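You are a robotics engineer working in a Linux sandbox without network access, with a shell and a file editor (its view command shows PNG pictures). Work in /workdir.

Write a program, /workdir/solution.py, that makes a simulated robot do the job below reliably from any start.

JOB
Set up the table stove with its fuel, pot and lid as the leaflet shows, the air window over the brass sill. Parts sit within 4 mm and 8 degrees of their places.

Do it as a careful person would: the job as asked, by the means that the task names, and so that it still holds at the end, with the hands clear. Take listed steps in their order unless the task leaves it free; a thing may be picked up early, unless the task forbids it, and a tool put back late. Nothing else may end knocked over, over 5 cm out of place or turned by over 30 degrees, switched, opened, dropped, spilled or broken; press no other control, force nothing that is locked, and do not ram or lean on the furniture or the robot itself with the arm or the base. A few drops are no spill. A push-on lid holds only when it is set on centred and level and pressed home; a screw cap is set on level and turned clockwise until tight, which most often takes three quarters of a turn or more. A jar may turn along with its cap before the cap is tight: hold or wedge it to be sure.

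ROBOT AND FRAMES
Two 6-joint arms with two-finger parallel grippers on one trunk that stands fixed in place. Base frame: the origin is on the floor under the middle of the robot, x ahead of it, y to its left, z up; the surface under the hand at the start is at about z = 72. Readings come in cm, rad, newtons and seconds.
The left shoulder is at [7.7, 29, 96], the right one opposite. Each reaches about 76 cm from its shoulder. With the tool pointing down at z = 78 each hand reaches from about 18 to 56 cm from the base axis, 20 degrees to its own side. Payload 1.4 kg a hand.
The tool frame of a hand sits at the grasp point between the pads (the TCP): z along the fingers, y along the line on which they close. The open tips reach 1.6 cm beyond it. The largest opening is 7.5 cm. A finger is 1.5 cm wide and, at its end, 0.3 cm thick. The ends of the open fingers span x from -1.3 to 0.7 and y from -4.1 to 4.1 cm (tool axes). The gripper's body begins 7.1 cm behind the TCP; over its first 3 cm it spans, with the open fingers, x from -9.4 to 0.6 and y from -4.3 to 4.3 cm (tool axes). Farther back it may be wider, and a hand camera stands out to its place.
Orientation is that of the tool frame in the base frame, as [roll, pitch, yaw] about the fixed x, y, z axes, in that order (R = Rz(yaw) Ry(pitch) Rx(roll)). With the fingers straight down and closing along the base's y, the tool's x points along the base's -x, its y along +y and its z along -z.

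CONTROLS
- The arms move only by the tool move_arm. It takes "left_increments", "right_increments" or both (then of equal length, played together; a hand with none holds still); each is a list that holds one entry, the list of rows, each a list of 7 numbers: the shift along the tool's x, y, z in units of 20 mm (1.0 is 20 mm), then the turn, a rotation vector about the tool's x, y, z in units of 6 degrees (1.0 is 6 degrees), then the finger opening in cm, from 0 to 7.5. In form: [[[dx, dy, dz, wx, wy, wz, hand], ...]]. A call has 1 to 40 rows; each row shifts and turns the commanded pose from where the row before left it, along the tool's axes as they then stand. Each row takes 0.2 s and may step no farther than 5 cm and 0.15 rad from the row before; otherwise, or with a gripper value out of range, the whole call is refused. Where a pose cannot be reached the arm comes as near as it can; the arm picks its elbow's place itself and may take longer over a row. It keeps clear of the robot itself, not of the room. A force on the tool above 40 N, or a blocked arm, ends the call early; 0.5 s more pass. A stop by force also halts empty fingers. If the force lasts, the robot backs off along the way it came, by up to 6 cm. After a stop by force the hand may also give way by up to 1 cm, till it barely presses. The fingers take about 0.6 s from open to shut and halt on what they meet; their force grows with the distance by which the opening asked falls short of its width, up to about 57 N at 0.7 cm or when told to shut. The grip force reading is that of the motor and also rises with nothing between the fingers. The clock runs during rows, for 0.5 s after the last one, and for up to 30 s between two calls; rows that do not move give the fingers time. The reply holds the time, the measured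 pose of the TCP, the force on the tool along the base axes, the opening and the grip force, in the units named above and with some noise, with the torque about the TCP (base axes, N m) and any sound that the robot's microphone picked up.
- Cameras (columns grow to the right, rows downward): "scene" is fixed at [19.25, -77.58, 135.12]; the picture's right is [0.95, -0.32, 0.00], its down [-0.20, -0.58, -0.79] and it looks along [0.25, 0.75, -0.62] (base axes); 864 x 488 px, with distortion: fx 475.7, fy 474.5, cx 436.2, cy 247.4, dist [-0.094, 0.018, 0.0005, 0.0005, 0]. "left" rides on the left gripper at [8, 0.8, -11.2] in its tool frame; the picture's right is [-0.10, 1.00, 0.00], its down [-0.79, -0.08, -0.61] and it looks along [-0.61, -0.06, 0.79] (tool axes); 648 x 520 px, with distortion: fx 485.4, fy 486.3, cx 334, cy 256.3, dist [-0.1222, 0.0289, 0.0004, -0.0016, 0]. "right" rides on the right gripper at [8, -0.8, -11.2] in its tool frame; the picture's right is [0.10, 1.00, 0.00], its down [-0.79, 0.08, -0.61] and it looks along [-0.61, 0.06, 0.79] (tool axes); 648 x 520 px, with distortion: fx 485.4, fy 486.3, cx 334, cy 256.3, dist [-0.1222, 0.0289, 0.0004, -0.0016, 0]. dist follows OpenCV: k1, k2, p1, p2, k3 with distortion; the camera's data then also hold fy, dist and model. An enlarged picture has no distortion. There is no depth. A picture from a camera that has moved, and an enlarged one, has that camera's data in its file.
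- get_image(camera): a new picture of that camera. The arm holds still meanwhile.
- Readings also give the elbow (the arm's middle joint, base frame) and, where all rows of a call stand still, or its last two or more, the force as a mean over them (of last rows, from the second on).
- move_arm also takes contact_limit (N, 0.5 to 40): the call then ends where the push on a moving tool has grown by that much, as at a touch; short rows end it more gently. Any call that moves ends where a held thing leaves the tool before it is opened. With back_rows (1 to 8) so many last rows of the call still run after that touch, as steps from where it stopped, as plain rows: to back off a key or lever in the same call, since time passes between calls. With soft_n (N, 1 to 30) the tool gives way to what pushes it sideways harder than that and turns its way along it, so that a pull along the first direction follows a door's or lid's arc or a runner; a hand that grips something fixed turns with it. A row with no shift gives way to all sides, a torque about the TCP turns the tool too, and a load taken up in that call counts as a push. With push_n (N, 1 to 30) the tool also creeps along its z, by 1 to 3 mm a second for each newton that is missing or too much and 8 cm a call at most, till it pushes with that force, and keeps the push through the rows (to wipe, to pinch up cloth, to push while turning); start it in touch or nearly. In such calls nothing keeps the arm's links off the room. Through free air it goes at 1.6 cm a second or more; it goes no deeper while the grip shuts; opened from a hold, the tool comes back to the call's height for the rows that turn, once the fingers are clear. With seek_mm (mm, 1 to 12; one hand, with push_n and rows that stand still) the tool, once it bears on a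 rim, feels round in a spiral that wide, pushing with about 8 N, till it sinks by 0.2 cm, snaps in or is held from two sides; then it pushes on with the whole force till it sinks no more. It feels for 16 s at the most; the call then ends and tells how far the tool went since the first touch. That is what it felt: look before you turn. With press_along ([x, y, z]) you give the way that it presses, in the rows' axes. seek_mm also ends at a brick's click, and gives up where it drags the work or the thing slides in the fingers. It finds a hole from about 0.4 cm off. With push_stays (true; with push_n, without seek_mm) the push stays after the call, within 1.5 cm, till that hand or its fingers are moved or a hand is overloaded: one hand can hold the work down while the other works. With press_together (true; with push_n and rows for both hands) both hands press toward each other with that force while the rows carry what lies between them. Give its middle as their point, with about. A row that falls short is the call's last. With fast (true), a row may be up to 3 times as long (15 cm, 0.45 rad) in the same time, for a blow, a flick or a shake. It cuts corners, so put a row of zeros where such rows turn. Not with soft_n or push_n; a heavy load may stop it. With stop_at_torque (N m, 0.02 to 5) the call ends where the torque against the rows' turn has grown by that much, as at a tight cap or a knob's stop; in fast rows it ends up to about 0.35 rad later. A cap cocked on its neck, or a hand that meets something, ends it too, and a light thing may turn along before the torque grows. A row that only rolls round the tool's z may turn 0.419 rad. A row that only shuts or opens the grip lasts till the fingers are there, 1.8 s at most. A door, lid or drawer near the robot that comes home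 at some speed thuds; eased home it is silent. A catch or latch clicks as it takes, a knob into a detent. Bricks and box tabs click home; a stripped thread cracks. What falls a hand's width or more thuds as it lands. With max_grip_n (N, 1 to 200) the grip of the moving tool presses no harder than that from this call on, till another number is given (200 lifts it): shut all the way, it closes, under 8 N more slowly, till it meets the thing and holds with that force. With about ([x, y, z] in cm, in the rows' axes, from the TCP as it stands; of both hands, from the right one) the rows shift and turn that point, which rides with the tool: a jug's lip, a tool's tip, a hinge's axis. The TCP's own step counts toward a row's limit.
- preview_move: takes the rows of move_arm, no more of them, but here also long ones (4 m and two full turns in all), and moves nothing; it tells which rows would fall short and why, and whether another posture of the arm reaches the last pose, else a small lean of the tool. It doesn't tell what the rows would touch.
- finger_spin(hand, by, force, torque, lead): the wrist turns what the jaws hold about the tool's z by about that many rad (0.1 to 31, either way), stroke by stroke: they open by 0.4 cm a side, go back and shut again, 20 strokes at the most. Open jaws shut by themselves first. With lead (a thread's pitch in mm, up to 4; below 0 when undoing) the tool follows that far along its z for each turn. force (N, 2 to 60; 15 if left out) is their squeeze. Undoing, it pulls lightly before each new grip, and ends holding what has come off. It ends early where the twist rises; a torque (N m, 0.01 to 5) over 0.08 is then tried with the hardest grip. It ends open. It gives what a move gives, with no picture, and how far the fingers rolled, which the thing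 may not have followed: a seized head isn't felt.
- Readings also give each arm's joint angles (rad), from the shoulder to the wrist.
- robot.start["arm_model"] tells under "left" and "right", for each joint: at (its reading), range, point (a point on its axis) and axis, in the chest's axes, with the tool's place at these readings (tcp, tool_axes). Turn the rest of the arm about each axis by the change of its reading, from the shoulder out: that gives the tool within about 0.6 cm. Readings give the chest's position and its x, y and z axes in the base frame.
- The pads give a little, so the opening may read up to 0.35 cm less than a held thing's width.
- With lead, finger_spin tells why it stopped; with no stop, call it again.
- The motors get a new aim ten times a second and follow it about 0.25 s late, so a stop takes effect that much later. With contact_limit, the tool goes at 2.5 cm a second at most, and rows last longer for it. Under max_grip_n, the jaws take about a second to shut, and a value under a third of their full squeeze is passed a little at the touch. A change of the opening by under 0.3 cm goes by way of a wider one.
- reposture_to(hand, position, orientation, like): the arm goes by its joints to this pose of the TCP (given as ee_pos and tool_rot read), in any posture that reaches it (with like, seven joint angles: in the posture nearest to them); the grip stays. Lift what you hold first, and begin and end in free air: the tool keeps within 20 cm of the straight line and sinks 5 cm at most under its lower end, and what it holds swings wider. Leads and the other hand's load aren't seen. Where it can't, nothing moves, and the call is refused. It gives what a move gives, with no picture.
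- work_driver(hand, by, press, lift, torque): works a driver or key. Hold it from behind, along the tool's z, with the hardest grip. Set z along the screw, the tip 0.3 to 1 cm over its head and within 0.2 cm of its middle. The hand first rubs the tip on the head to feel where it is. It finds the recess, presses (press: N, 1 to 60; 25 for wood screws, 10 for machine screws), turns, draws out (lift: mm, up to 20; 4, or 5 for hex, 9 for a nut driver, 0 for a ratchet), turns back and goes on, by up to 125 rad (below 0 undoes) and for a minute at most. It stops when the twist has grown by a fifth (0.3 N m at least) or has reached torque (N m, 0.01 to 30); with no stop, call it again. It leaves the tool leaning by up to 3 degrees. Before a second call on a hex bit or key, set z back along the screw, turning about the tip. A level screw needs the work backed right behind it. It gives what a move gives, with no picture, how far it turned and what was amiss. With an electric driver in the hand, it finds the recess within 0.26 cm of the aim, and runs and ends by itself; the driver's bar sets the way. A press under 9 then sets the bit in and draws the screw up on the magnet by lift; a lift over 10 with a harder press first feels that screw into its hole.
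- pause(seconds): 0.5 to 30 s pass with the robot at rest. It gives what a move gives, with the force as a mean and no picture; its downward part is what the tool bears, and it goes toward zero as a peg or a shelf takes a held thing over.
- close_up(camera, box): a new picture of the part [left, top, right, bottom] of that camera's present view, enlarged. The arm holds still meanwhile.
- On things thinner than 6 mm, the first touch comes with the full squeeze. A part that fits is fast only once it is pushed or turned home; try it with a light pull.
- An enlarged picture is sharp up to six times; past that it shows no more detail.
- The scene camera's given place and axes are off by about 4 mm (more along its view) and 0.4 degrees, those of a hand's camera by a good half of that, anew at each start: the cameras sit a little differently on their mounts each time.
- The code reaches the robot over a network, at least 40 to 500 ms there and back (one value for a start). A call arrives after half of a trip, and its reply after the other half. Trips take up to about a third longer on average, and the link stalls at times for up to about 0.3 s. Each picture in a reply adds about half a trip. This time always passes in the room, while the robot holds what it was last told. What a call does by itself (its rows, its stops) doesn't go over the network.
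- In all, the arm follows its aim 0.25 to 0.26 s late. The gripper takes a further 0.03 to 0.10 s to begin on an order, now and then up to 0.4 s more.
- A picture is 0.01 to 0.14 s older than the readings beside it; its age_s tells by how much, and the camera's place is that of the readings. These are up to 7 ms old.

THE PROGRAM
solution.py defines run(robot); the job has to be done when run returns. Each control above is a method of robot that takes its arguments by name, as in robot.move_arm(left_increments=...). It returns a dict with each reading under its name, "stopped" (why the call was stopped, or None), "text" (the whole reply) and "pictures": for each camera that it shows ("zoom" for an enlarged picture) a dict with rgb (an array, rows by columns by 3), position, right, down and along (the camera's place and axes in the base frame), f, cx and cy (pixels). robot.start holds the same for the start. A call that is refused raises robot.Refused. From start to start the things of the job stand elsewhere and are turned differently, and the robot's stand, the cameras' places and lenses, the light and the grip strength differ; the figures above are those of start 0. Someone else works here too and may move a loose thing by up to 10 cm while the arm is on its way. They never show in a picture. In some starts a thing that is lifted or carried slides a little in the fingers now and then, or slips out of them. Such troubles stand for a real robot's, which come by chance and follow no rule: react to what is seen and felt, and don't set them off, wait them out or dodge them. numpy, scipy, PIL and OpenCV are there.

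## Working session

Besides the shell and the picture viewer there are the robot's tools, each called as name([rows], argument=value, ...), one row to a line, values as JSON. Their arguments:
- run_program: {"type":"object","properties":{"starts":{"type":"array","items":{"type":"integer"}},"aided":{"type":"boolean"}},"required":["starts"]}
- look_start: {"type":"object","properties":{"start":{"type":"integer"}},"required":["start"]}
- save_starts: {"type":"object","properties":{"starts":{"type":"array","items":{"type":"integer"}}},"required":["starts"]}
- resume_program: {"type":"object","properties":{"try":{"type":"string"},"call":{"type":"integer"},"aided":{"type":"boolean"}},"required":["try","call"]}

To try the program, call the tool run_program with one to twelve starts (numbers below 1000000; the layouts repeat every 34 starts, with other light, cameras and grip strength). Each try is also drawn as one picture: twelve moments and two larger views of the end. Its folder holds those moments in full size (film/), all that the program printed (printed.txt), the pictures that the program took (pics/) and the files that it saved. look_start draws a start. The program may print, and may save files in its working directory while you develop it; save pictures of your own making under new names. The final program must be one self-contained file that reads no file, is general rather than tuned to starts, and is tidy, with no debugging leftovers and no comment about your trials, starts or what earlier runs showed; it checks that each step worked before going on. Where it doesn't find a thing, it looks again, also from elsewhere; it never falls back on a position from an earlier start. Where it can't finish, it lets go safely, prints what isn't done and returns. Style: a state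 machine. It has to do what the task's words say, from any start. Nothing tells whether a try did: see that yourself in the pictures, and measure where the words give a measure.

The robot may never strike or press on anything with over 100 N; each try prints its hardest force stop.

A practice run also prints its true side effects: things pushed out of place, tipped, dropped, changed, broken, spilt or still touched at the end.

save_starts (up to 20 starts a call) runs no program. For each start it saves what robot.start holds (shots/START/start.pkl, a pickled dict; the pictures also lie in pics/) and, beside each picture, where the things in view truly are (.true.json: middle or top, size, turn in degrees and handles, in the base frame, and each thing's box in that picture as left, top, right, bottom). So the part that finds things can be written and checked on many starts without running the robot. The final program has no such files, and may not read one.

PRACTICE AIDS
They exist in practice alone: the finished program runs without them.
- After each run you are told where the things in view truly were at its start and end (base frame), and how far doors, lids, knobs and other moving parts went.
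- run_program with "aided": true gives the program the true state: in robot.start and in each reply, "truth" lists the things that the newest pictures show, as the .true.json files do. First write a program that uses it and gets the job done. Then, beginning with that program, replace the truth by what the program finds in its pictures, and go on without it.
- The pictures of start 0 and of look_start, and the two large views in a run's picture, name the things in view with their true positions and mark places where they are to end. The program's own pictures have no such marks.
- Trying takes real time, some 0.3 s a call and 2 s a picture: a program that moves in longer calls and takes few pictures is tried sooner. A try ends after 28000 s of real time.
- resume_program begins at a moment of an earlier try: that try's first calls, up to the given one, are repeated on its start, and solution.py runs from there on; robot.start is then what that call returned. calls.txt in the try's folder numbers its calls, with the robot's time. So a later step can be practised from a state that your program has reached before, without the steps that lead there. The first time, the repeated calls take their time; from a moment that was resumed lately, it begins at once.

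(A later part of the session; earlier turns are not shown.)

```bash
cd /workdir; wc -l dev/src/*; ls dev; ls runs | tail -20
```

```text
    18 dev/src/0_head.py
   175 dev/src/a_kin.py
   198 dev/src/b_shape.py
   176 dev/src/c_view.py
   173 dev/src/d_arm.py
   142 dev/src/e_parts.py
   173 dev/src/f_belief.py
   362 dev/src/g_eyes.py
   329 dev/src/h_plan.py
    96 dev/src/i_hands.py
   408 dev/src/j_job.py
  2250 total
ana1.py
ana2.py
ana3.py
ana4.py
analib.py
build.sh
c0.py
cam0.pkl
cam3.pkl
cam6.pkl
col.pkl
dims_new.json
dump_017_start13_253.pkl
dump_017_start2_217.pkl
dump_017_start2_252.pkl
dump_017_start2_273.pkl
ed.py
explore2.py
explore3.py
explore4.py
explore5.py
explore_body.py
f0.py
f1.py
f2.py
fallen
flib.py
geo.py
geofit.py
geolib.py
k0.py
lib.py
m.png
m2.png
old
plot.py
replay.py
simple.py
src
summ.py
t_band.py
t_calls.py
t_cand.py
t_collect.py
t_dbg.py
t_dump.py
t_f0.py
t_f1.py
t_f2.py
t_f3.py
t_f4.py
t_fplan.py
t_front.py
t_guard.py
t_guard2.py
t_guard3.py
t_guard4.py
t_held.py
t_kin.py
t_miss.py
t_miss2.py
t_plan.py
t_scene.py
t_slips.py
t_stress.py
t_tracks.py
tail.py
tail_drop.py
tail_guard.py
tail_weigh.py
017_start14
017_start15
017_start16
017_start17
017_start18
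017_start2
017_start3
017_start6
018_start13
018_start19
018_start2
018_start36
018_start38
018_start4
018_start47
018_start52
019_start0
019_start3
019_start5
019_start6
```

```bash
cd /workdir; cat dev/src/0_head.py dev/src/a_kin.py dev/src/b_shape.py
```

```text
"""Sets up the table stove as its leaflet shows: pan, cup, tablet, stove, trivet, pot and lid.

The parts are found by fitting their edges to the pictures. A Kalman filter keeps their poses, and
with them the errors of the arms and cameras. For each part a state machine finds it, plans a grip,
carries it over its seat, lines it up under the eye of the other hand, lowers it and checks it.
Lengths are in cm, angles in rad.
"""
import itertools
from contextlib import suppress
from dataclasses import dataclass
from enum import Enum, auto
from functools import cached_property

import cv2
import numpy as np
from scipy.spatial import ConvexHull
from scipy.spatial.transform import Rotation

# --------------------------------------------------------------------------------------
# Poses (4 x 4 matrices, cm and rad)
# --------------------------------------------------------------------------------------

X, Y, Z = np.eye(3)
DEG = np.pi / 180


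def pose(rot=None, pos=(0, 0, 0)):
    out = np.eye(4)
    if rot is not None:
        out[:3, :3] = rot
    out[:3, 3] = pos
    return out


def turn(vector):
    return cv2.Rodrigues(np.asarray(vector, float))[0]


def turn_vector(rot):
    return Rotation.from_matrix(rot).as_rotvec()


def shift(vector):
    return pose(None, vector)


def upright(x, y, z, yaw):
    return pose(turn(Z * yaw), (x, y, z))


def inverse(frame):
    return np.linalg.inv(frame)


def apply(frame, points):
    return np.asarray(points) @ frame[:3, :3].T + frame[:3, 3]


def nudge(step):
    return pose(turn(step[3:]), step[:3])


def difference(first, second):
    """The shift and turn from one pose to another, in the axes of the first."""
    rel = inverse(first) @ second
    return np.r_[rel[:3, 3], turn_vector(rel[:3, :3])]


def adjoint(frame):
    """Carries a small shift and turn out of the axes of this pose into those of its parent."""
    rot = frame[:3, :3]
    return np.block([[rot, np.cross(frame[:3, 3], rot.T).T], [np.zeros((3, 3)), rot]])


def yaw_of(frame):
    return np.arctan2(frame[1, 0] - frame[0, 1], frame[0, 0] + frame[1, 1])


def lean_of(frame):
    return np.arccos(np.clip(frame[2, 2], -1, 1))


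def nearest_turn(frames, frame):
    return max(frames, key=lambda other: (other[:3, :3] * frame[:3, :3]).sum())


def wrap(angle, period=2 * np.pi):
    return (angle + period / 2) % period - period / 2


def unit(vectors):
    return vectors / (np.linalg.norm(vectors, axis=-1, keepdims=True) + 1e-12)


def length(vectors):
    return np.linalg.norm(vectors, axis=-1)


def ring(radius, height, count=16):
    angles = 2 * np.pi * np.arange(count) / count
    return np.c_[radius * np.cos(angles), radius * np.sin(angles), np.full(count, height)]


def grid(xs, ys, zs):
    return np.array(list(itertools.product(xs, ys, zs)), float)


def spread(sideways, upward, lean, yaw):
    """The covariance of a pose with these standard deviations."""
    return np.diag(np.array([sideways, sideways, upward, lean, lean, yaw]) ** 2)


# --------------------------------------------------------------------------------------
# Arm kinematics. Joints: base yaw, shoulder, elbow, wrist pitch, wrist swing, roll
# --------------------------------------------------------------------------------------

SHOULDER_OUT, UPPER_ARM, FOREARM, WRIST_DROP = 2.0, 26.4, np.array([24.5, 6.0]), 7.4
TCP_FROM_WRIST = np.array([4.4, 0.0, 16.63])
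TOOL_DOWN = np.diag([-1.0, 1.0, -1.0])
JOINT_SLOTS = [0, 1, 3, 4, 5, 6]


class Kinematics:
    def __init__(self, model, chest):
        self.origin = np.array([*model["point"][0][:2], model["point"][1][2]]) + np.round(chest, 1)
        self.sign = np.sign(model["axis"][0][2])
        self.limits = np.array(model["range"])[JOINT_SLOTS]

    def frames(self, q):
        """Points on the six joint axes, their directions, and the tool's pose."""
        base = turn(Z * self.sign * q[0])
        shoulder = self.origin + base @ X * SHOULDER_OUT
        elbow = shoulder + base @ turn(Y * q[1]) @ Z * UPPER_ARM
        knuckle = elbow + base @ turn(Y * (q[1] + q[2] - np.pi / 2)) @ [FOREARM[0], 0, FOREARM[1]]
        pitched = base @ turn(Y * (q[1] + q[2] + q[3] - np.pi))
        wrist = knuckle - pitched @ Z * WRIST_DROP
        swung = pitched @ turn(-X * self.sign * (q[4] - np.pi / 2))
        rot = swung @ turn(-Z * self.sign * q[5]) @ TOOL_DOWN
        points = np.array([self.origin, shoulder, elbow, knuckle, wrist, wrist])
        axes = np.array([Z * self.sign, base @ Y, base @ Y, base @ Y,
                         -self.sign * pitched @ X, -self.sign * swung @ Z])
        return points, axes, pose(rot, wrist + rot @ TCP_FROM_WRIST)

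    def forward(self, q):
        return self.frames(q)[2]

    def jacobian(self, q):
        """Shift of the TCP and turn of the tool (base axes) for each joint."""
        points, axes, tool = self.frames(q)
        return np.vstack([np.cross(axes, tool[:3, 3] - points).T, axes.T])

    def screws(self, q):
        """The same for the point that rides with the tool and now lies at the base frame's origin."""
        points, axes, _ = self.frames(q)
        return np.vstack([np.cross(points, axes).T, axes.T])

    def solve(self, tools):
        """Joint angles for one tool pose or a stack of them; NaN where out of reach."""
        rot = tools[..., :3, :3] @ TOOL_DOWN
        wrist = tools[..., :3, 3] - tools[..., :3, :3] @ TCP_FROM_WRIST - self.origin
        yaw = np.arctan2(wrist[..., 1], wrist[..., 0])
        cos, sin = np.cos(yaw)[..., None], np.sin(yaw)[..., None]
        outward = cos * rot[..., 0, :] + sin * rot[..., 1, :]
        sideways = cos * rot[..., 1, :] - sin * rot[..., 0, :]
        pitch = np.arctan2(outward[..., 2], rot[..., 2, 2])
        swing = -np.arcsin(np.clip(sideways[..., 2], -1, 1))
        roll = np.arctan2(sideways[..., 0], sideways[..., 1])
        out = length(wrist[..., :2]) - SHOULDER_OUT + WRIST_DROP * np.sin(pitch)
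        up = wrist[..., 2] + WRIST_DROP * np.cos(pitch)
        forearm = length(FOREARM)
        with np.errstate(invalid="ignore"):
            bend = np.arccos((out ** 2 + up ** 2 - UPPER_ARM ** 2 - forearm ** 2) / (2 * UPPER_ARM * forearm))
        shoulder = np.arctan2(out, up) - np.arctan2(forearm * np.sin(bend), UPPER_ARM + forearm * np.cos(bend))
        elbow = bend + np.arctan2(FOREARM[1], FOREARM[0])
        return np.stack([self.sign * yaw, shoulder, elbow, pitch + np.pi - shoulder - elbow,
                         np.pi / 2 - self.sign * swing, -self.sign * roll], axis=-1)

    def margin(self, q):
        """How far (rad) the joints stay from their ends and the elbow from being straight."""
        low = self.limits[:, 0].copy()
        low[2] = 0.45
        room = np.minimum(q - low, self.limits[:, 1] - q).min(axis=-1)
        return np.where(np.isnan(room), -1.0, room)

    def strain(self, q):
        """A cost that grows toward the ends of the joints' ranges, and is infinite at them."""
        margin = self.margin(q)
        return np.where(margin > 0.08, 4 * np.exp(-margin / 0.2) + 0.3 * (q[..., 4] - np.pi / 2) ** 2, np.inf)


def tool_pose(point, heading, tilt, bank=0.0):
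    """The tool with its camera behind `heading` and its fingers leaning that way by `tilt`."""
    return pose(turn(Z * heading) @ turn(X * bank) @ turn(-Y * tilt) @ TOOL_DOWN, point)


# --------------------------------------------------------------------------------------
# Solids and the edges they show to a camera
# --------------------------------------------------------------------------------------

EDGE_SPACING = 0.35
SIDE_NORMALS = ring(1, 0)
ROOF_NORMALS = np.vstack([ring(np.cos(angle), np.sin(angle)) for angle in (30 * DEG, 60 * DEG)] + [Z])


class Convex:
    """A convex solid, given by its corners; its edges are rounded by `radius`."""

    def __init__(self, corners, radius=0.0):
        self.corners, self.radius = np.asarray(corners, float), radius
        self.planes = np.unique(np.round(ConvexHull(self.corners).equations, 6) + 0.0, axis=0)

    def distance(self, points):
        return (points @ self.planes[:, :3].T + self.planes[:, 3]).max(axis=-1)

    def hides(self, eye, points, grow=0.0):
        start = self.planes[:, :3] @ eye + self.planes[:, 3] - grow
        slope = (points - eye) @ self.planes[:, :3].T
        crossing = -start / np.where(np.abs(slope) < 1e-9, 1e-9, slope)
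        enter = np.where(slope <= -1e-9, crossing, 0).max(axis=1)
        leave = np.where(slope > -1e-9, crossing, 1).min(axis=1)
        return np.maximum(enter, 0) < np.minimum(leave, 1)

    def edges(self):
        """Rows of point, the two face normals, the rounding, and whether it shows as a crease."""
        on_plane = np.abs(self.corners @ self.planes[:, :3].T + self.planes[:, 3]) < 1e-4
        rows = []
        for i, j in itertools.combinations(range(len(self.planes)), 2):
            ends = self.corners[on_plane[:, i] & on_plane[:, j]]
            if len(ends) == 2:
                count = max(1, int(round(length(ends[1] - ends[0]) / EDGE_SPACING)))
                rows += [np.r_[ends[0] + (ends[1] - ends[0]) * (k + 0.5) / count,
                               self.planes[i, :3], self.planes[j, :3], self.radius, 1] for k in range(count)]
        return np.array(rows)

    def outline(self, eye):
        return np.zeros((0, 3)), np.zeros((0, 3)), np.zeros((0, 3))


def solid(corners, quarter=0, radius=0.0):
    return Convex(np.array(corners, float) @ np.round(turn(Z * quarter * np.pi / 2)).T, radius)


def block(xs, ys, zs, quarter=0, radius=0.0):
    return solid(grid(xs, ys, zs), quarter, radius)


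class Lathe:
    """A solid of revolution; the profile runs counter-clockwise in (radius, height)."""

    def __init__(self, profile, smooth=()):
        self.profile, self.smooth = np.array(profile, float), smooth
        self.steps = np.roll(self.profile, -1, axis=0) - self.profile
        self.normals = unit(np.c_[self.steps[:, 1], -self.steps[:, 0]])

    def distance(self, points):
        flat = np.stack([length(points[..., :2]), points[..., 2]], axis=-1)[..., None, :]
        rel = flat - self.profile
        along = np.clip((rel * self.steps).sum(-1) / (self.steps ** 2).sum(-1), 0, 1)
        gap = length(rel - along[..., None] * self.steps).min(axis=-1)
        rise = np.where(self.steps[:, 1] == 0, 1e-12, self.steps[:, 1])
        level = rel[..., 1] / rise
        crossings = ((level >= 0) & (level < 1) & (level * self.steps[:, 0] > rel[..., 0])).sum(axis=-1)
        return np.where(crossings % 2 == 1, -gap, gap)

    def hides(self, eye, points, grow=0.0):
        ray, hidden = points - eye, np.zeros(len(points), bool)
        for (radius, height), (out, up) in zip(self.profile, self.steps):
            if abs(up) < 1e-6:
                t = (height - eye[2]) / (ray[:, 2] + 1e-12)
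                reached = length(eye[:2] + t[:, None] * ray[:, :2])
                hidden |= (t > 0) & (t < 1) & (np.abs(reached - radius - out / 2) < abs(out) / 2 + grow)
                continue
            start, rate = radius + out / up * (eye[2] - height), out / up * ray[:, 2]
            a = (ray[:, :2] ** 2).sum(1) - rate ** 2 + 1e-12
            b = ray[:, :2] @ eye[:2] - start * rate
            square = b * b - a * (eye[:2] @ eye[:2] - start ** 2)
            for sign in (-1, 1):
                t = (-b + sign * np.sqrt(np.maximum(square, 0))) / a
                level = (eye[2] + t * ray[:, 2] - height) / up
                hidden |= (square > 0) & (t > 0) & (t < 1) & (level >= 0) & (level <= 1)
        return hidden

    def edges(self):
        rows = []
        for i, (radius, height) in enumerate(self.profile):
            if radius > 0:
                count = int(np.clip(2 * np.pi * radius / EDGE_SPACING * 1.3, 16, 110))
                angle = 2 * np.pi * (np.arange(count) + 0.5) / count
                radial = np.c_[np.cos(angle), np.sin(angle), 0 * angle]
                sides = [radial * out + Z * up for out, up in self.normals[[i - 1, i]]]
                rows.append(np.c_[radial * radius + Z * height, sides[0], sides[1],
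                                  np.zeros(count), np.full(count, i not in self.smooth)])
        return np.vstack(rows)

    def outline(self, eye):
        """Points, directions and outward normals where the round walls turn away from the eye."""
        rows = []
        for (radius, height), step, (out, up) in zip(self.profile, self.steps, self.normals):
            cos = (out * radius + up * (height - eye[2])) / (out * length(eye[:2]) + 1e-9)
            if out < 0.2 or abs(cos) >= 1:
                continue
            count = max(1, int(round(length(step) / EDGE_SPACING * 1.3)))
            for sign in (-1, 1):
                angle = np.arctan2(eye[1], eye[0]) + sign * np.arccos(cos)
                radial = np.array([np.cos(angle), np.sin(angle), 0])
                direction = radial * step[0] + Z * step[1]
                rows += [np.r_[radial * radius + Z * height + direction * (k + 0.5) / count,
                               unit(direction), radial * out + Z * up] for k in range(count)]
        rows = np.array(rows).reshape(-1, 9)
        return rows[:, :3], rows[:, 3:6], rows[:, 6:]


class Shape:
    """A union of solids, standing on z = 0."""

    def __init__(self, solids):
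        self.solids = solids
        rows = []
        for piece in solids:
            row = piece.edges()
            others = [other for other in solids if other is not piece]
            if others:
                # Where solids meet, an edge is buried, flush, or turned into an inside corner.
                first, second = row[:, 3:6], row[:, 6:9]
                cos = (first * second).sum(1)[:, None]
                past = unit(first - cos * second), unit(second - cos * first)
                filled = [np.min([other.distance(row[:, :3] + 0.02 * way) for other in others], axis=0) < 0
                          for way in (first + second, 0.5 * first - past[1], 0.5 * second - past[0],
                                      past[0] - 0.1 * second, past[1] - 0.1 * first)]
                corner = filled[0] & (filled[1] != filled[2])
                row[corner, 9] = 0
                row[corner & filled[1], 3:6] *= -1
                row[corner & filled[2], 6:9] *= -1
                row = row[corner | ~np.any(filled, axis=0)]
            rows.append(row)
        self.rows = np.vstack(rows)
        self.points = self.rows[:, :3]
        self.height = self.points[:, 2].max()
        self.radius = length(self.points[:, :2]).max()
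        self.middle = (self.points.min(axis=0) + self.points.max(axis=0)) / 2
        self.half_size = self.points.max(axis=0) - self.middle
        self.extent = length(self.points - self.middle).max()

    def distance(self, points):
        """How far the points lie outside; for those well away, a lower bound."""
        gap = length(np.maximum(np.abs(points - self.middle) - self.half_size, 0))
        near = gap < 5
        if near.any():
            exact = np.min([piece.distance(points[near]) for piece in self.solids], axis=0)
            gap[near] = np.where(gap[near] > 0, np.maximum(gap[near], exact), exact)
        return gap

    def roof(self, frame, points, grow=0.0):
        """How far the points must rise to leave the hull of the shape at `frame`, grown by `grow`."""
        own, heading = apply(frame, self.points), turn(Z * yaw_of(frame))
        sides, roofs = ((own @ normals).max(axis=0) + np.expand_dims(grow, -1) - points @ normals
                        for normals in (heading @ SIDE_NORMALS.T, heading @ ROOF_NORMALS.T))
        return np.where(sides.min(axis=-1) > 0, (roofs / ROOF_NORMALS[:, 2]).min(axis=-1), 0)

    def hides(self, eye, points, grow=0.0):
        hidden = passes_through(eye, points, self.middle[None], self.extent + grow)
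        if hidden.any():
            hidden[hidden] = np.any([piece.hides(eye, points[hidden], grow) for piece in self.solids], axis=0)
        return hidden

    def edges_from(self, eye):
        """Points and directions of the edges that the eye can see."""
        first, second = self.rows[:, 3:6], self.rows[:, 6:9]
        sight = unit(eye - self.points)
        facing = (first * sight).sum(1)[:, None], (second * sight).sum(1)[:, None]
        contour = facing[0] * facing[1] < 0
        outward = unit(np.where(contour, first * np.abs(facing[1]) + second * np.abs(facing[0]), first + second))
        probe = self.points + 0.02 * unit(first + second)
        point = self.points + self.rows[:, 9:10] * (outward - first - second)
        keep = contour[:, 0] | (self.rows[:, 10] > 0) & (facing[0][:, 0] > 0)
        found = [(point[keep], unit(np.cross(first, second))[keep], probe[keep])]
        for piece in self.solids:
            point, direction, outward = piece.outline(eye)
            found.append((point, direction, point + 0.02 * outward))
        point, direction, probe = (np.concatenate(column) for column in zip(*found))
        seen = ~self.hides(eye, probe + 0.02 * unit(eye - probe))
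        return point[seen], direction[seen]


def passes_through(eye, points, centres, radii):
    """Whether the line from the eye to each point meets one of these balls."""
    rays, centres = points - eye, centres - eye
    squared = (rays ** 2).sum(1)[:, None]
    along = rays @ centres.T
    share = np.clip(along / squared, 0, 1)
    return ((centres ** 2).sum(1) - 2 * share * along + share ** 2 * squared < radii ** 2).any(axis=1)
```

```bash
cd /workdir; cat dev/src/e_parts.py dev/src/f_belief.py
```

```text
# --------------------------------------------------------------------------------------
# The parts. Each stands on z = 0; the base's sill and the stove's window look along -y
# --------------------------------------------------------------------------------------

TABLE = 72.0


def base_shape():
    frame = [(6.1, 1.6), (6.97, 1.6), (6.97, 2.25), (6.28, 2.25), (6.1, 2.05)]
    return Shape([block((-8.8, 8.8), (-8.8, 8.8), (0.1, 1.6), radius=0.2),
                  *(solid([(side * out, out, z) for out, z in frame for side in (-1, 1)], k) for k in range(4)),
                  block((-1.8, 1.8), (-6.07, -4.84), (1.6, 2.8), radius=0.08),
                  Lathe([(0, 1.6), (0.48, 1.6), (0.48, 4.25), (0.28, 4.7), (0, 4.7)], smooth=(2,))])


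def stove_shape():
    solids = [block((-6, -2.03), (-6, -4.8), (0, 3.05)), block((2.03, 4.8), (-6, -4.8), (0, 3.05))]
    for k in range(4):
        solids.append(block((-6, 4.8), (-6, -4.8), (0 if k else 3.05, 7.4), k))
        for end, side in ((-6, -1), (4.8, 1)):
            merlon = [(end, 7.4), (end, 8.2), (side * 0.58, 8.2), (side * 0.42, 8.04), (side * 0.42, 7.4)]
            solids.append(solid([(x, y, z) for x, z in merlon for y in (-6, -4.8)], k))
    return Shape(solids)


@dataclass
class Looks:
    """How to tell a thing in a picture. Colours are brightness, blueness and greenness against the table's."""
    colour: tuple
    tolerance: tuple
    patch: np.ndarray           # points that show this colour, however the thing is turned
    surround: np.ndarray        # points that do not
    yaws: tuple = (0,)          # turns to try, in degrees
    mark: tuple = None          # corners of a box round the edges that only its front has
    mark_points: int = 0        # so many of those edges' points have to be in view


@dataclass
class Hold:
    """How to grip a part."""
    spots: list                 # where the pads meet it: (x, y, heading of the tool, bank of the jaws)
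    tip: float                  # height of the finger tips
    width: float
    force: float
    weight: float
    tilts: tuple = (-30, 45)    # degrees by which the fingers may lean


@dataclass
class Seat:
    """Where a part belongs on its support: the heights of its foot, and the turns at which it fits."""
    support: str
    rest: float
    entry: float                # from here down, the support guides it
    yaws: tuple
    guide: float                # radius of the edge that has to go in
    leans: tuple = (0,)         # degrees about its x at which it may be set on, to sink level when let go


@dataclass
class Part:
    shape: Shape
    looks: Looks
    hold: Hold = None
    seat: Seat = None

    @property
    def depth(self):
        """How far the finger tips reach down past its top."""
        return self.shape.height - self.hold.tip


ANY_YAW, QUARTERS = tuple(range(0, 360, 15)), (0, 90, 180, 270)


def across(headings):
    return [(0, 0, heading * DEG, 0) for heading in headings]


def by_wall(radius, bearings, flare=0.0):
    return [(radius * np.cos(bearing * DEG), radius * np.sin(bearing * DEG), (bearing + side * 90) * DEG, side * flare)
            for bearing in bearings for side in (-1, 1)]


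def rings(*circles):
    return np.vstack([ring(radius, height) for radius, height in circles])


def leaflet_face(ups, sideways):
    return np.array([(15 * up, y, 26.5 * up) for up in ups for y in sideways])


PARTS = {
    "base": Part(
        base_shape(),
        Looks((-0.24, 0.73, -0.08), (0.25, 0.16, 0.06), rings((3.5, 1.6), (7.9, 1.6)), ring(13, 0), (0, 30, 60),
              ((-1.9, -6.2, 2.3), (1.9, -4.7, 2.9)), 14)),
    "pan": Part(
        Shape([Lathe([(0.55, 0), (4.4, 0), (4.4, 0.78), (4.15, 0.78), (4.15, 0.27), (1.3, 0.27), (1.3, 1.8),
                      (0.55, 1.8)])]),
        Looks((0.38, 0.47, -0.08), (0.4, 0.22, 0.05), rings((2.6, 0.4), (3.8, 0.5)), ring(5.5, 0.3)),
        Hold(across(ANY_YAW), 0.65, 2.6, 30, 1.3), Seat("base", 1.6, 4.7, ANY_YAW, 0.55)),
    "cup": Part(
        Shape([Lathe([(0, 0), (1.6, 0), (1.6, 1.76), (2.45, 1.76), (2.45, 3.1), (2.24, 3.1), (2.04, 2.9),
                      (2.04, 2.0), (0, 2.0)])]),
        Looks((-0.1, -0.25, 0.09), (0.45, 0.27, 0.06), rings((1, 2.6), (2, 2.8)), ring(4, 2)),
        Hold(across(ANY_YAW), 1.4, 4.9, 30, 1.3, (-45, 90)), Seat("pan", 1.8, 3.1, ANY_YAW, 0.55)),
    "tablet": Part(
        Shape([Lathe([(0, 0), (1.9, 0), (1.9, 1.3), (1.88, 2.3), (1.78, 2.4), (0, 2.4)], smooth=(3,))]),
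        Looks((0.26, 1.1, 0.01), (0.3, 0.17, 0.08), rings((0.7, 2.3), (1.5, 2.2)), ring(3.2, 2)),
        Hold(across(ANY_YAW), 1.25, 3.8, 20, 0.4, (-45, 90)), Seat("cup", 2.0, 3.1, ANY_YAW, 1.9)),
    "stove": Part(
        stove_shape(),
        Looks((0.07, 0.42, -0.01), (0.35, 0.18, 0.04), rings((5.5, 7.8), (5.5, 4)), ring(10.5, 4), (0, 30, 60),
              ((-2.2, -6.1, -0.1), (2.2, -4.7, 3.2)), 32),
        Hold(by_wall(5.4, QUARTERS), 5.3, 1.2, 200, 3.3, (-10, 55)), Seat("base", 1.6, 2.8, (0,), 6.0)),
    "trivet": Part(
        Shape([Lathe([(2.24, 0), (2.88, 0), (2.88, 1.6), (2.43, 1.6), (2.24, 1.4)]),
               *(block((2.6, 6.3), (-0.36, 0.36), (0, 1.6), k, 0.1) for k in range(4))]),
        Looks((-0.62, 0.62, -0.08), (0.27, 0.17, 0.06), ring(2.55, 1.1, 32), rings((0.5, 0.8), (5, 0.8)), (0, 30, 60)),
        Hold(across((45, 135, 225, 315)), 0.4, 5.76, 40, 1.9, (-15, 45)), Seat("stove", 7.4, 8.2, QUARTERS, 5.4)),
    "pot": Part(
        Shape([Lathe([(0, 0), (2.1, 0), (2.1, 0.6), (3.8, 0.6), (5.78, 1.27), (6.6, 2.68), (6.8, 5.7), (6.4, 5.7),
                      (6.25, 2.8), (5.5, 1.57), (3.8, 0.9), (0, 0.9)], smooth=(3, 4, 5, 8, 9, 10))]),
        Looks((-0.73, 0.69, -0.07), (0.3, 0.17, 0.06), rings((3, 4), (6, 4.5)), ring(8.5, 3.5)),
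        Hold(by_wall(6.53, ANY_YAW, 3.5 * DEG), 3.4, 0.5, 200, 3.4, (-10, 45)), Seat("trivet", 1.0, 1.6, ANY_YAW, 2.1)),
    "lid": Part(
        Shape([Lathe([(0, 0), (6.2, 0), (6.2, 0.78), (7.1, 0.78), (7.1, 1.6), (0, 1.6)]),
               block((-5.5, 5.5), (-0.7, 0.7), (1.6, 3.8), radius=0.08)]),
        Looks((-0.17, 0.32, -0.1), (0.22, 0.16, 0.04), rings((3, 1.6), (6.3, 1.5)), ring(8.5, 1),
              (0, 30, 60, 90, 120, 150)),
        Hold([(x, 0, heading, 0) for x in (0, -1.5, 1.5, -3, 3) for heading in (0, np.pi)], 2.0, 1.4, 200, 1.1, (-30, 75)),
        Seat("pot", 4.92, 5.7, (0, 180), 6.2, (0, -3, 3, -6, 6))),
    "leaflet": Part(
        Shape([solid([(x + thick, y, z) for x, z in ((0, 0), (15, 26.5)) for thick in (0, 0.3) for y in (-21, 21)])]),
        Looks((0.38, 0.65, -0.03), (0.3, 0.16, 0.06), leaflet_face((0.06, 0.25, 0.5, 0.9), (-19, -12, -4, 4, 12, 19)),
              np.vstack([leaflet_face((0.1, 0.3, 0.5), (-24, 24)), grid((-2.5,), range(-18, 19, 6), (0,))]),
              (-20, 0, 20))),
}
ORDER = [name for name, part in PARTS.items() if part.seat]


# --------------------------------------------------------------------------------------
# What is known of the poses of the parts, the cameras and the arms: one Kalman filter
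# --------------------------------------------------------------------------------------

JOINT_ERROR = np.array([1.2, 1.0, 1.5, 2.5, 2.0, 1.5]) * DEG     # the same in every posture
JOINT_DRIFT = np.array([0.25, 0.25, 0.3, 0.4, 0.35, 0.35]) * DEG  # changes with the posture
MODEL_ERROR = 0.025

ANYWHERE = spread(10, 0.02, 0.002, 0.5)
IN_HAND = spread(0.25, 0.2, 0.04, 0.04)
SET_DOWN = spread(0.2, 0.15, 0.025, 0.04)
SET_ASIDE = spread(0.4, 0.02, 0.002, 0.06)
PUSHED = spread(0.5, 0.001, 0.0001, 0.07)
FALLEN = spread(0.4, 0.4, 0.05, 0.05)
SLID = np.diag(np.array([0.5, 0.1, 0.5, 0.03, 0.12, 0.03]) ** 2)  # between the pads, in the tool's axes


@dataclass
class Estimate:
    """A pose, and how it changes with the filter's unknowns."""
    pose: np.ndarray
    slope: np.ndarray

    def __matmul__(self, other):
        return Estimate(self.pose @ other.pose, adjoint(inverse(other.pose)) @ self.slope + other.slope)

    def inverse(self):
        return Estimate(inverse(self.pose), -adjoint(self.pose) @ self.slope)


class Belief:
    """A tree of poses. A thing's parent is the room (None), a hand ("left", "right") or a part."""

    def __init__(self, arms, pictures):
        self.arms, self.links, self.parents = arms, {}, {}
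        self.errors = {(side, kind): np.zeros(6) for side in arms for kind in ("fixed", "drift")}
        self.anchors = {side: arm.q for side, arm in arms.items()}
        names = [*self.errors, *(camera + " camera" for camera in pictures), *PARTS]
        self.slots = {name: slice(6 * i, 6 * i + 6) for i, name in enumerate(names)}
        self.cov = np.zeros((6 * len(names), 6 * len(names)))
        self.attach("scene camera", None, camera_pose(pictures["scene"]), spread(0.45, 0.7, 0.008, 0.008))
        for side, arm in arms.items():
            mount = inverse(arm.kin.forward(arm.motors)) @ camera_pose(pictures[side])
            self.attach(side + " camera", side, mount, spread(0.25, 0.3, 0.005, 0.005))
            self.loosen((side, "fixed"), np.diag(JOINT_ERROR ** 2))
            self.loosen((side, "drift"), np.diag(JOINT_DRIFT ** 2))
        self.told = dict(self.links)

    def attach(self, name, parent, link, doubt):
        self.parents[name], self.links[name] = parent, link
        self.transform(name, np.zeros((6, 6)))
        self.loosen(name, doubt)

    def hand_over(self, name, parent, doubt):
        """Gives a part another parent without moving it."""
        self.attach(name, parent, inverse(self.pose(parent)) @ self.pose(name), doubt)

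    def stand(self, name, height, doubt):
        """Has a part stand upright in the room, under where it is."""
        frame = self.pose(name)
        self.attach(name, None, upright(*frame[:2, 3], height, yaw_of(frame)), doubt)

    def settle(self, name):
        """Has a part that is all but upright on the table stand exactly so."""
        if self.on_table(name):
            self.stand(name, TABLE, SET_ASIDE)

    def loosen(self, name, doubt):
        self.cov[self.slots[name], self.slots[name]] += doubt

    def transform(self, name, matrix):
        self.cov[self.slots[name]] = matrix @ self.cov[self.slots[name]]
        self.cov[:, self.slots[name]] = self.cov[:, self.slots[name]] @ matrix.T

    def turn_about_z(self, name, angle):
        self.links[name] = self.links[name] @ upright(0, 0, 0, angle)
        self.transform(name, adjoint(upright(0, 0, 0, -angle)))

    def memory(self, side, q):
        return np.exp(-length(q - self.anchors[side]) / 1.2)

    def offset(self, side, q):
        """True joint angles less their readings."""
        return self.errors[side, "fixed"] + self.errors[side, "drift"] * self.memory(side, q)[..., None]

    def true_angles(self, side):
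        return self.arms[side].q + self.offset(side, self.arms[side].q)

    def readings(self, side, q):
        """The readings at which the joints truly stand at q."""
        return q - self.offset(side, q - self.offset(side, q))

    def catch_up(self):
        """Forgets as much of the arms' drift as their moves have outdated."""
        for side, arm in self.arms.items():
            kept = 0.98 * self.memory(side, arm.q)
            self.errors[side, "drift"] *= kept
            self.transform((side, "drift"), kept * np.eye(6))
            self.loosen((side, "drift"), (1 - kept ** 2) * np.diag(JOINT_DRIFT ** 2))
            self.anchors[side] = arm.q

    def estimate(self, name):
        slope = np.zeros((6, len(self.cov)))
        if name is None:
            return Estimate(np.eye(4), slope)
        if name in self.arms:
            kin, q = self.arms[name].kin, self.true_angles(name)
            tool = kin.forward(q)
            for kind in ("fixed", "drift"):
                slope[:, self.slots[name, kind]] = np.kron(np.eye(2), tool[:3, :3].T) @ kin.jacobian(q)
            return Estimate(tool, slope)
        slope[:, self.slots[name]] = np.eye(6)
        return self.estimate(self.parents[name]) @ Estimate(self.links[name], slope)

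    def pose(self, name):
        return self.estimate(name).pose

    def doubt(self, estimate):
        return estimate.slope @ self.cov @ estimate.slope.T

    def viewpoint(self, camera, view):
        """The camera's estimate for one picture, which may be an enlarged part of its view."""
        name, told = camera + " camera", self.told[camera + " camera"]
        if camera in self.arms:
            told = self.arms[camera].kin.forward(self.arms[camera].motors) @ told
        return self.estimate(name) @ Estimate(inverse(told) @ view.told, np.zeros((6, len(self.cov))))

    def seen_from(self, camera, view, name):
        return self.viewpoint(camera, view).inverse() @ self.estimate(name)

    def update(self, camera, view, name, match, extent):
        """Takes in a match, allowing for a shape that is a little larger, smaller or askew."""
        eye = inverse(match.pose)[:3, 3]
        error = spread(1, 1, 2 / extent, 1 / extent)
        error[:3, :3] += np.outer(eye, eye) / extent ** 2
        damping = np.linalg.inv(np.eye(6) + match.weight @ error * MODEL_ERROR ** 2)
        weight, done = damping @ match.weight, np.zeros(len(self.cov))
        for _ in range(3):
            seen = self.seen_from(camera, view, name)
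            gain = self.cov @ seen.slope.T @ np.linalg.inv(np.eye(6) + weight @ self.doubt(seen))
            step = gain @ (damping @ match.pull + weight @ (difference(seen.pose, match.pose) + seen.slope @ done))
            for key in self.errors:
                self.errors[key] += (step - done)[self.slots[key]]
            for key in self.links:
                self.links[key] = self.links[key] @ nudge((step - done)[self.slots[key]])
            done = step
        self.cov -= gain @ weight @ seen.slope @ self.cov
        self.cov = (self.cov + self.cov.T) / 2

    def things(self):
        return {name: self.pose(name) for name in PARTS if name in self.links}

    def stack(self):
        """The base and what stands on it."""
        names = {"base"}
        for name in ORDER:
            names |= {name} if self.parents.get(name) in names else set()
        return names

    def on_table(self, name):
        """Whether the thing stands upright on the table itself."""
        link = self.links[name]
        return self.parents[name] is None and lean_of(link) < 4 * DEG and abs(link[2, 3] - TABLE) < 0.6

    def held_by(self, side):
        return next((name for name in PARTS if self.parents.get(name) == side), None)

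    def body(self, side, q=None):
        """The balls of an arm and its hand, as they stand or at these angles."""
        arm, q = self.arms[side], self.true_angles(side) if q is None else q
        return np.vstack([link_balls(arm.kin, q), moved(arm.kin.forward(q), hand_balls(arm.width))])
```

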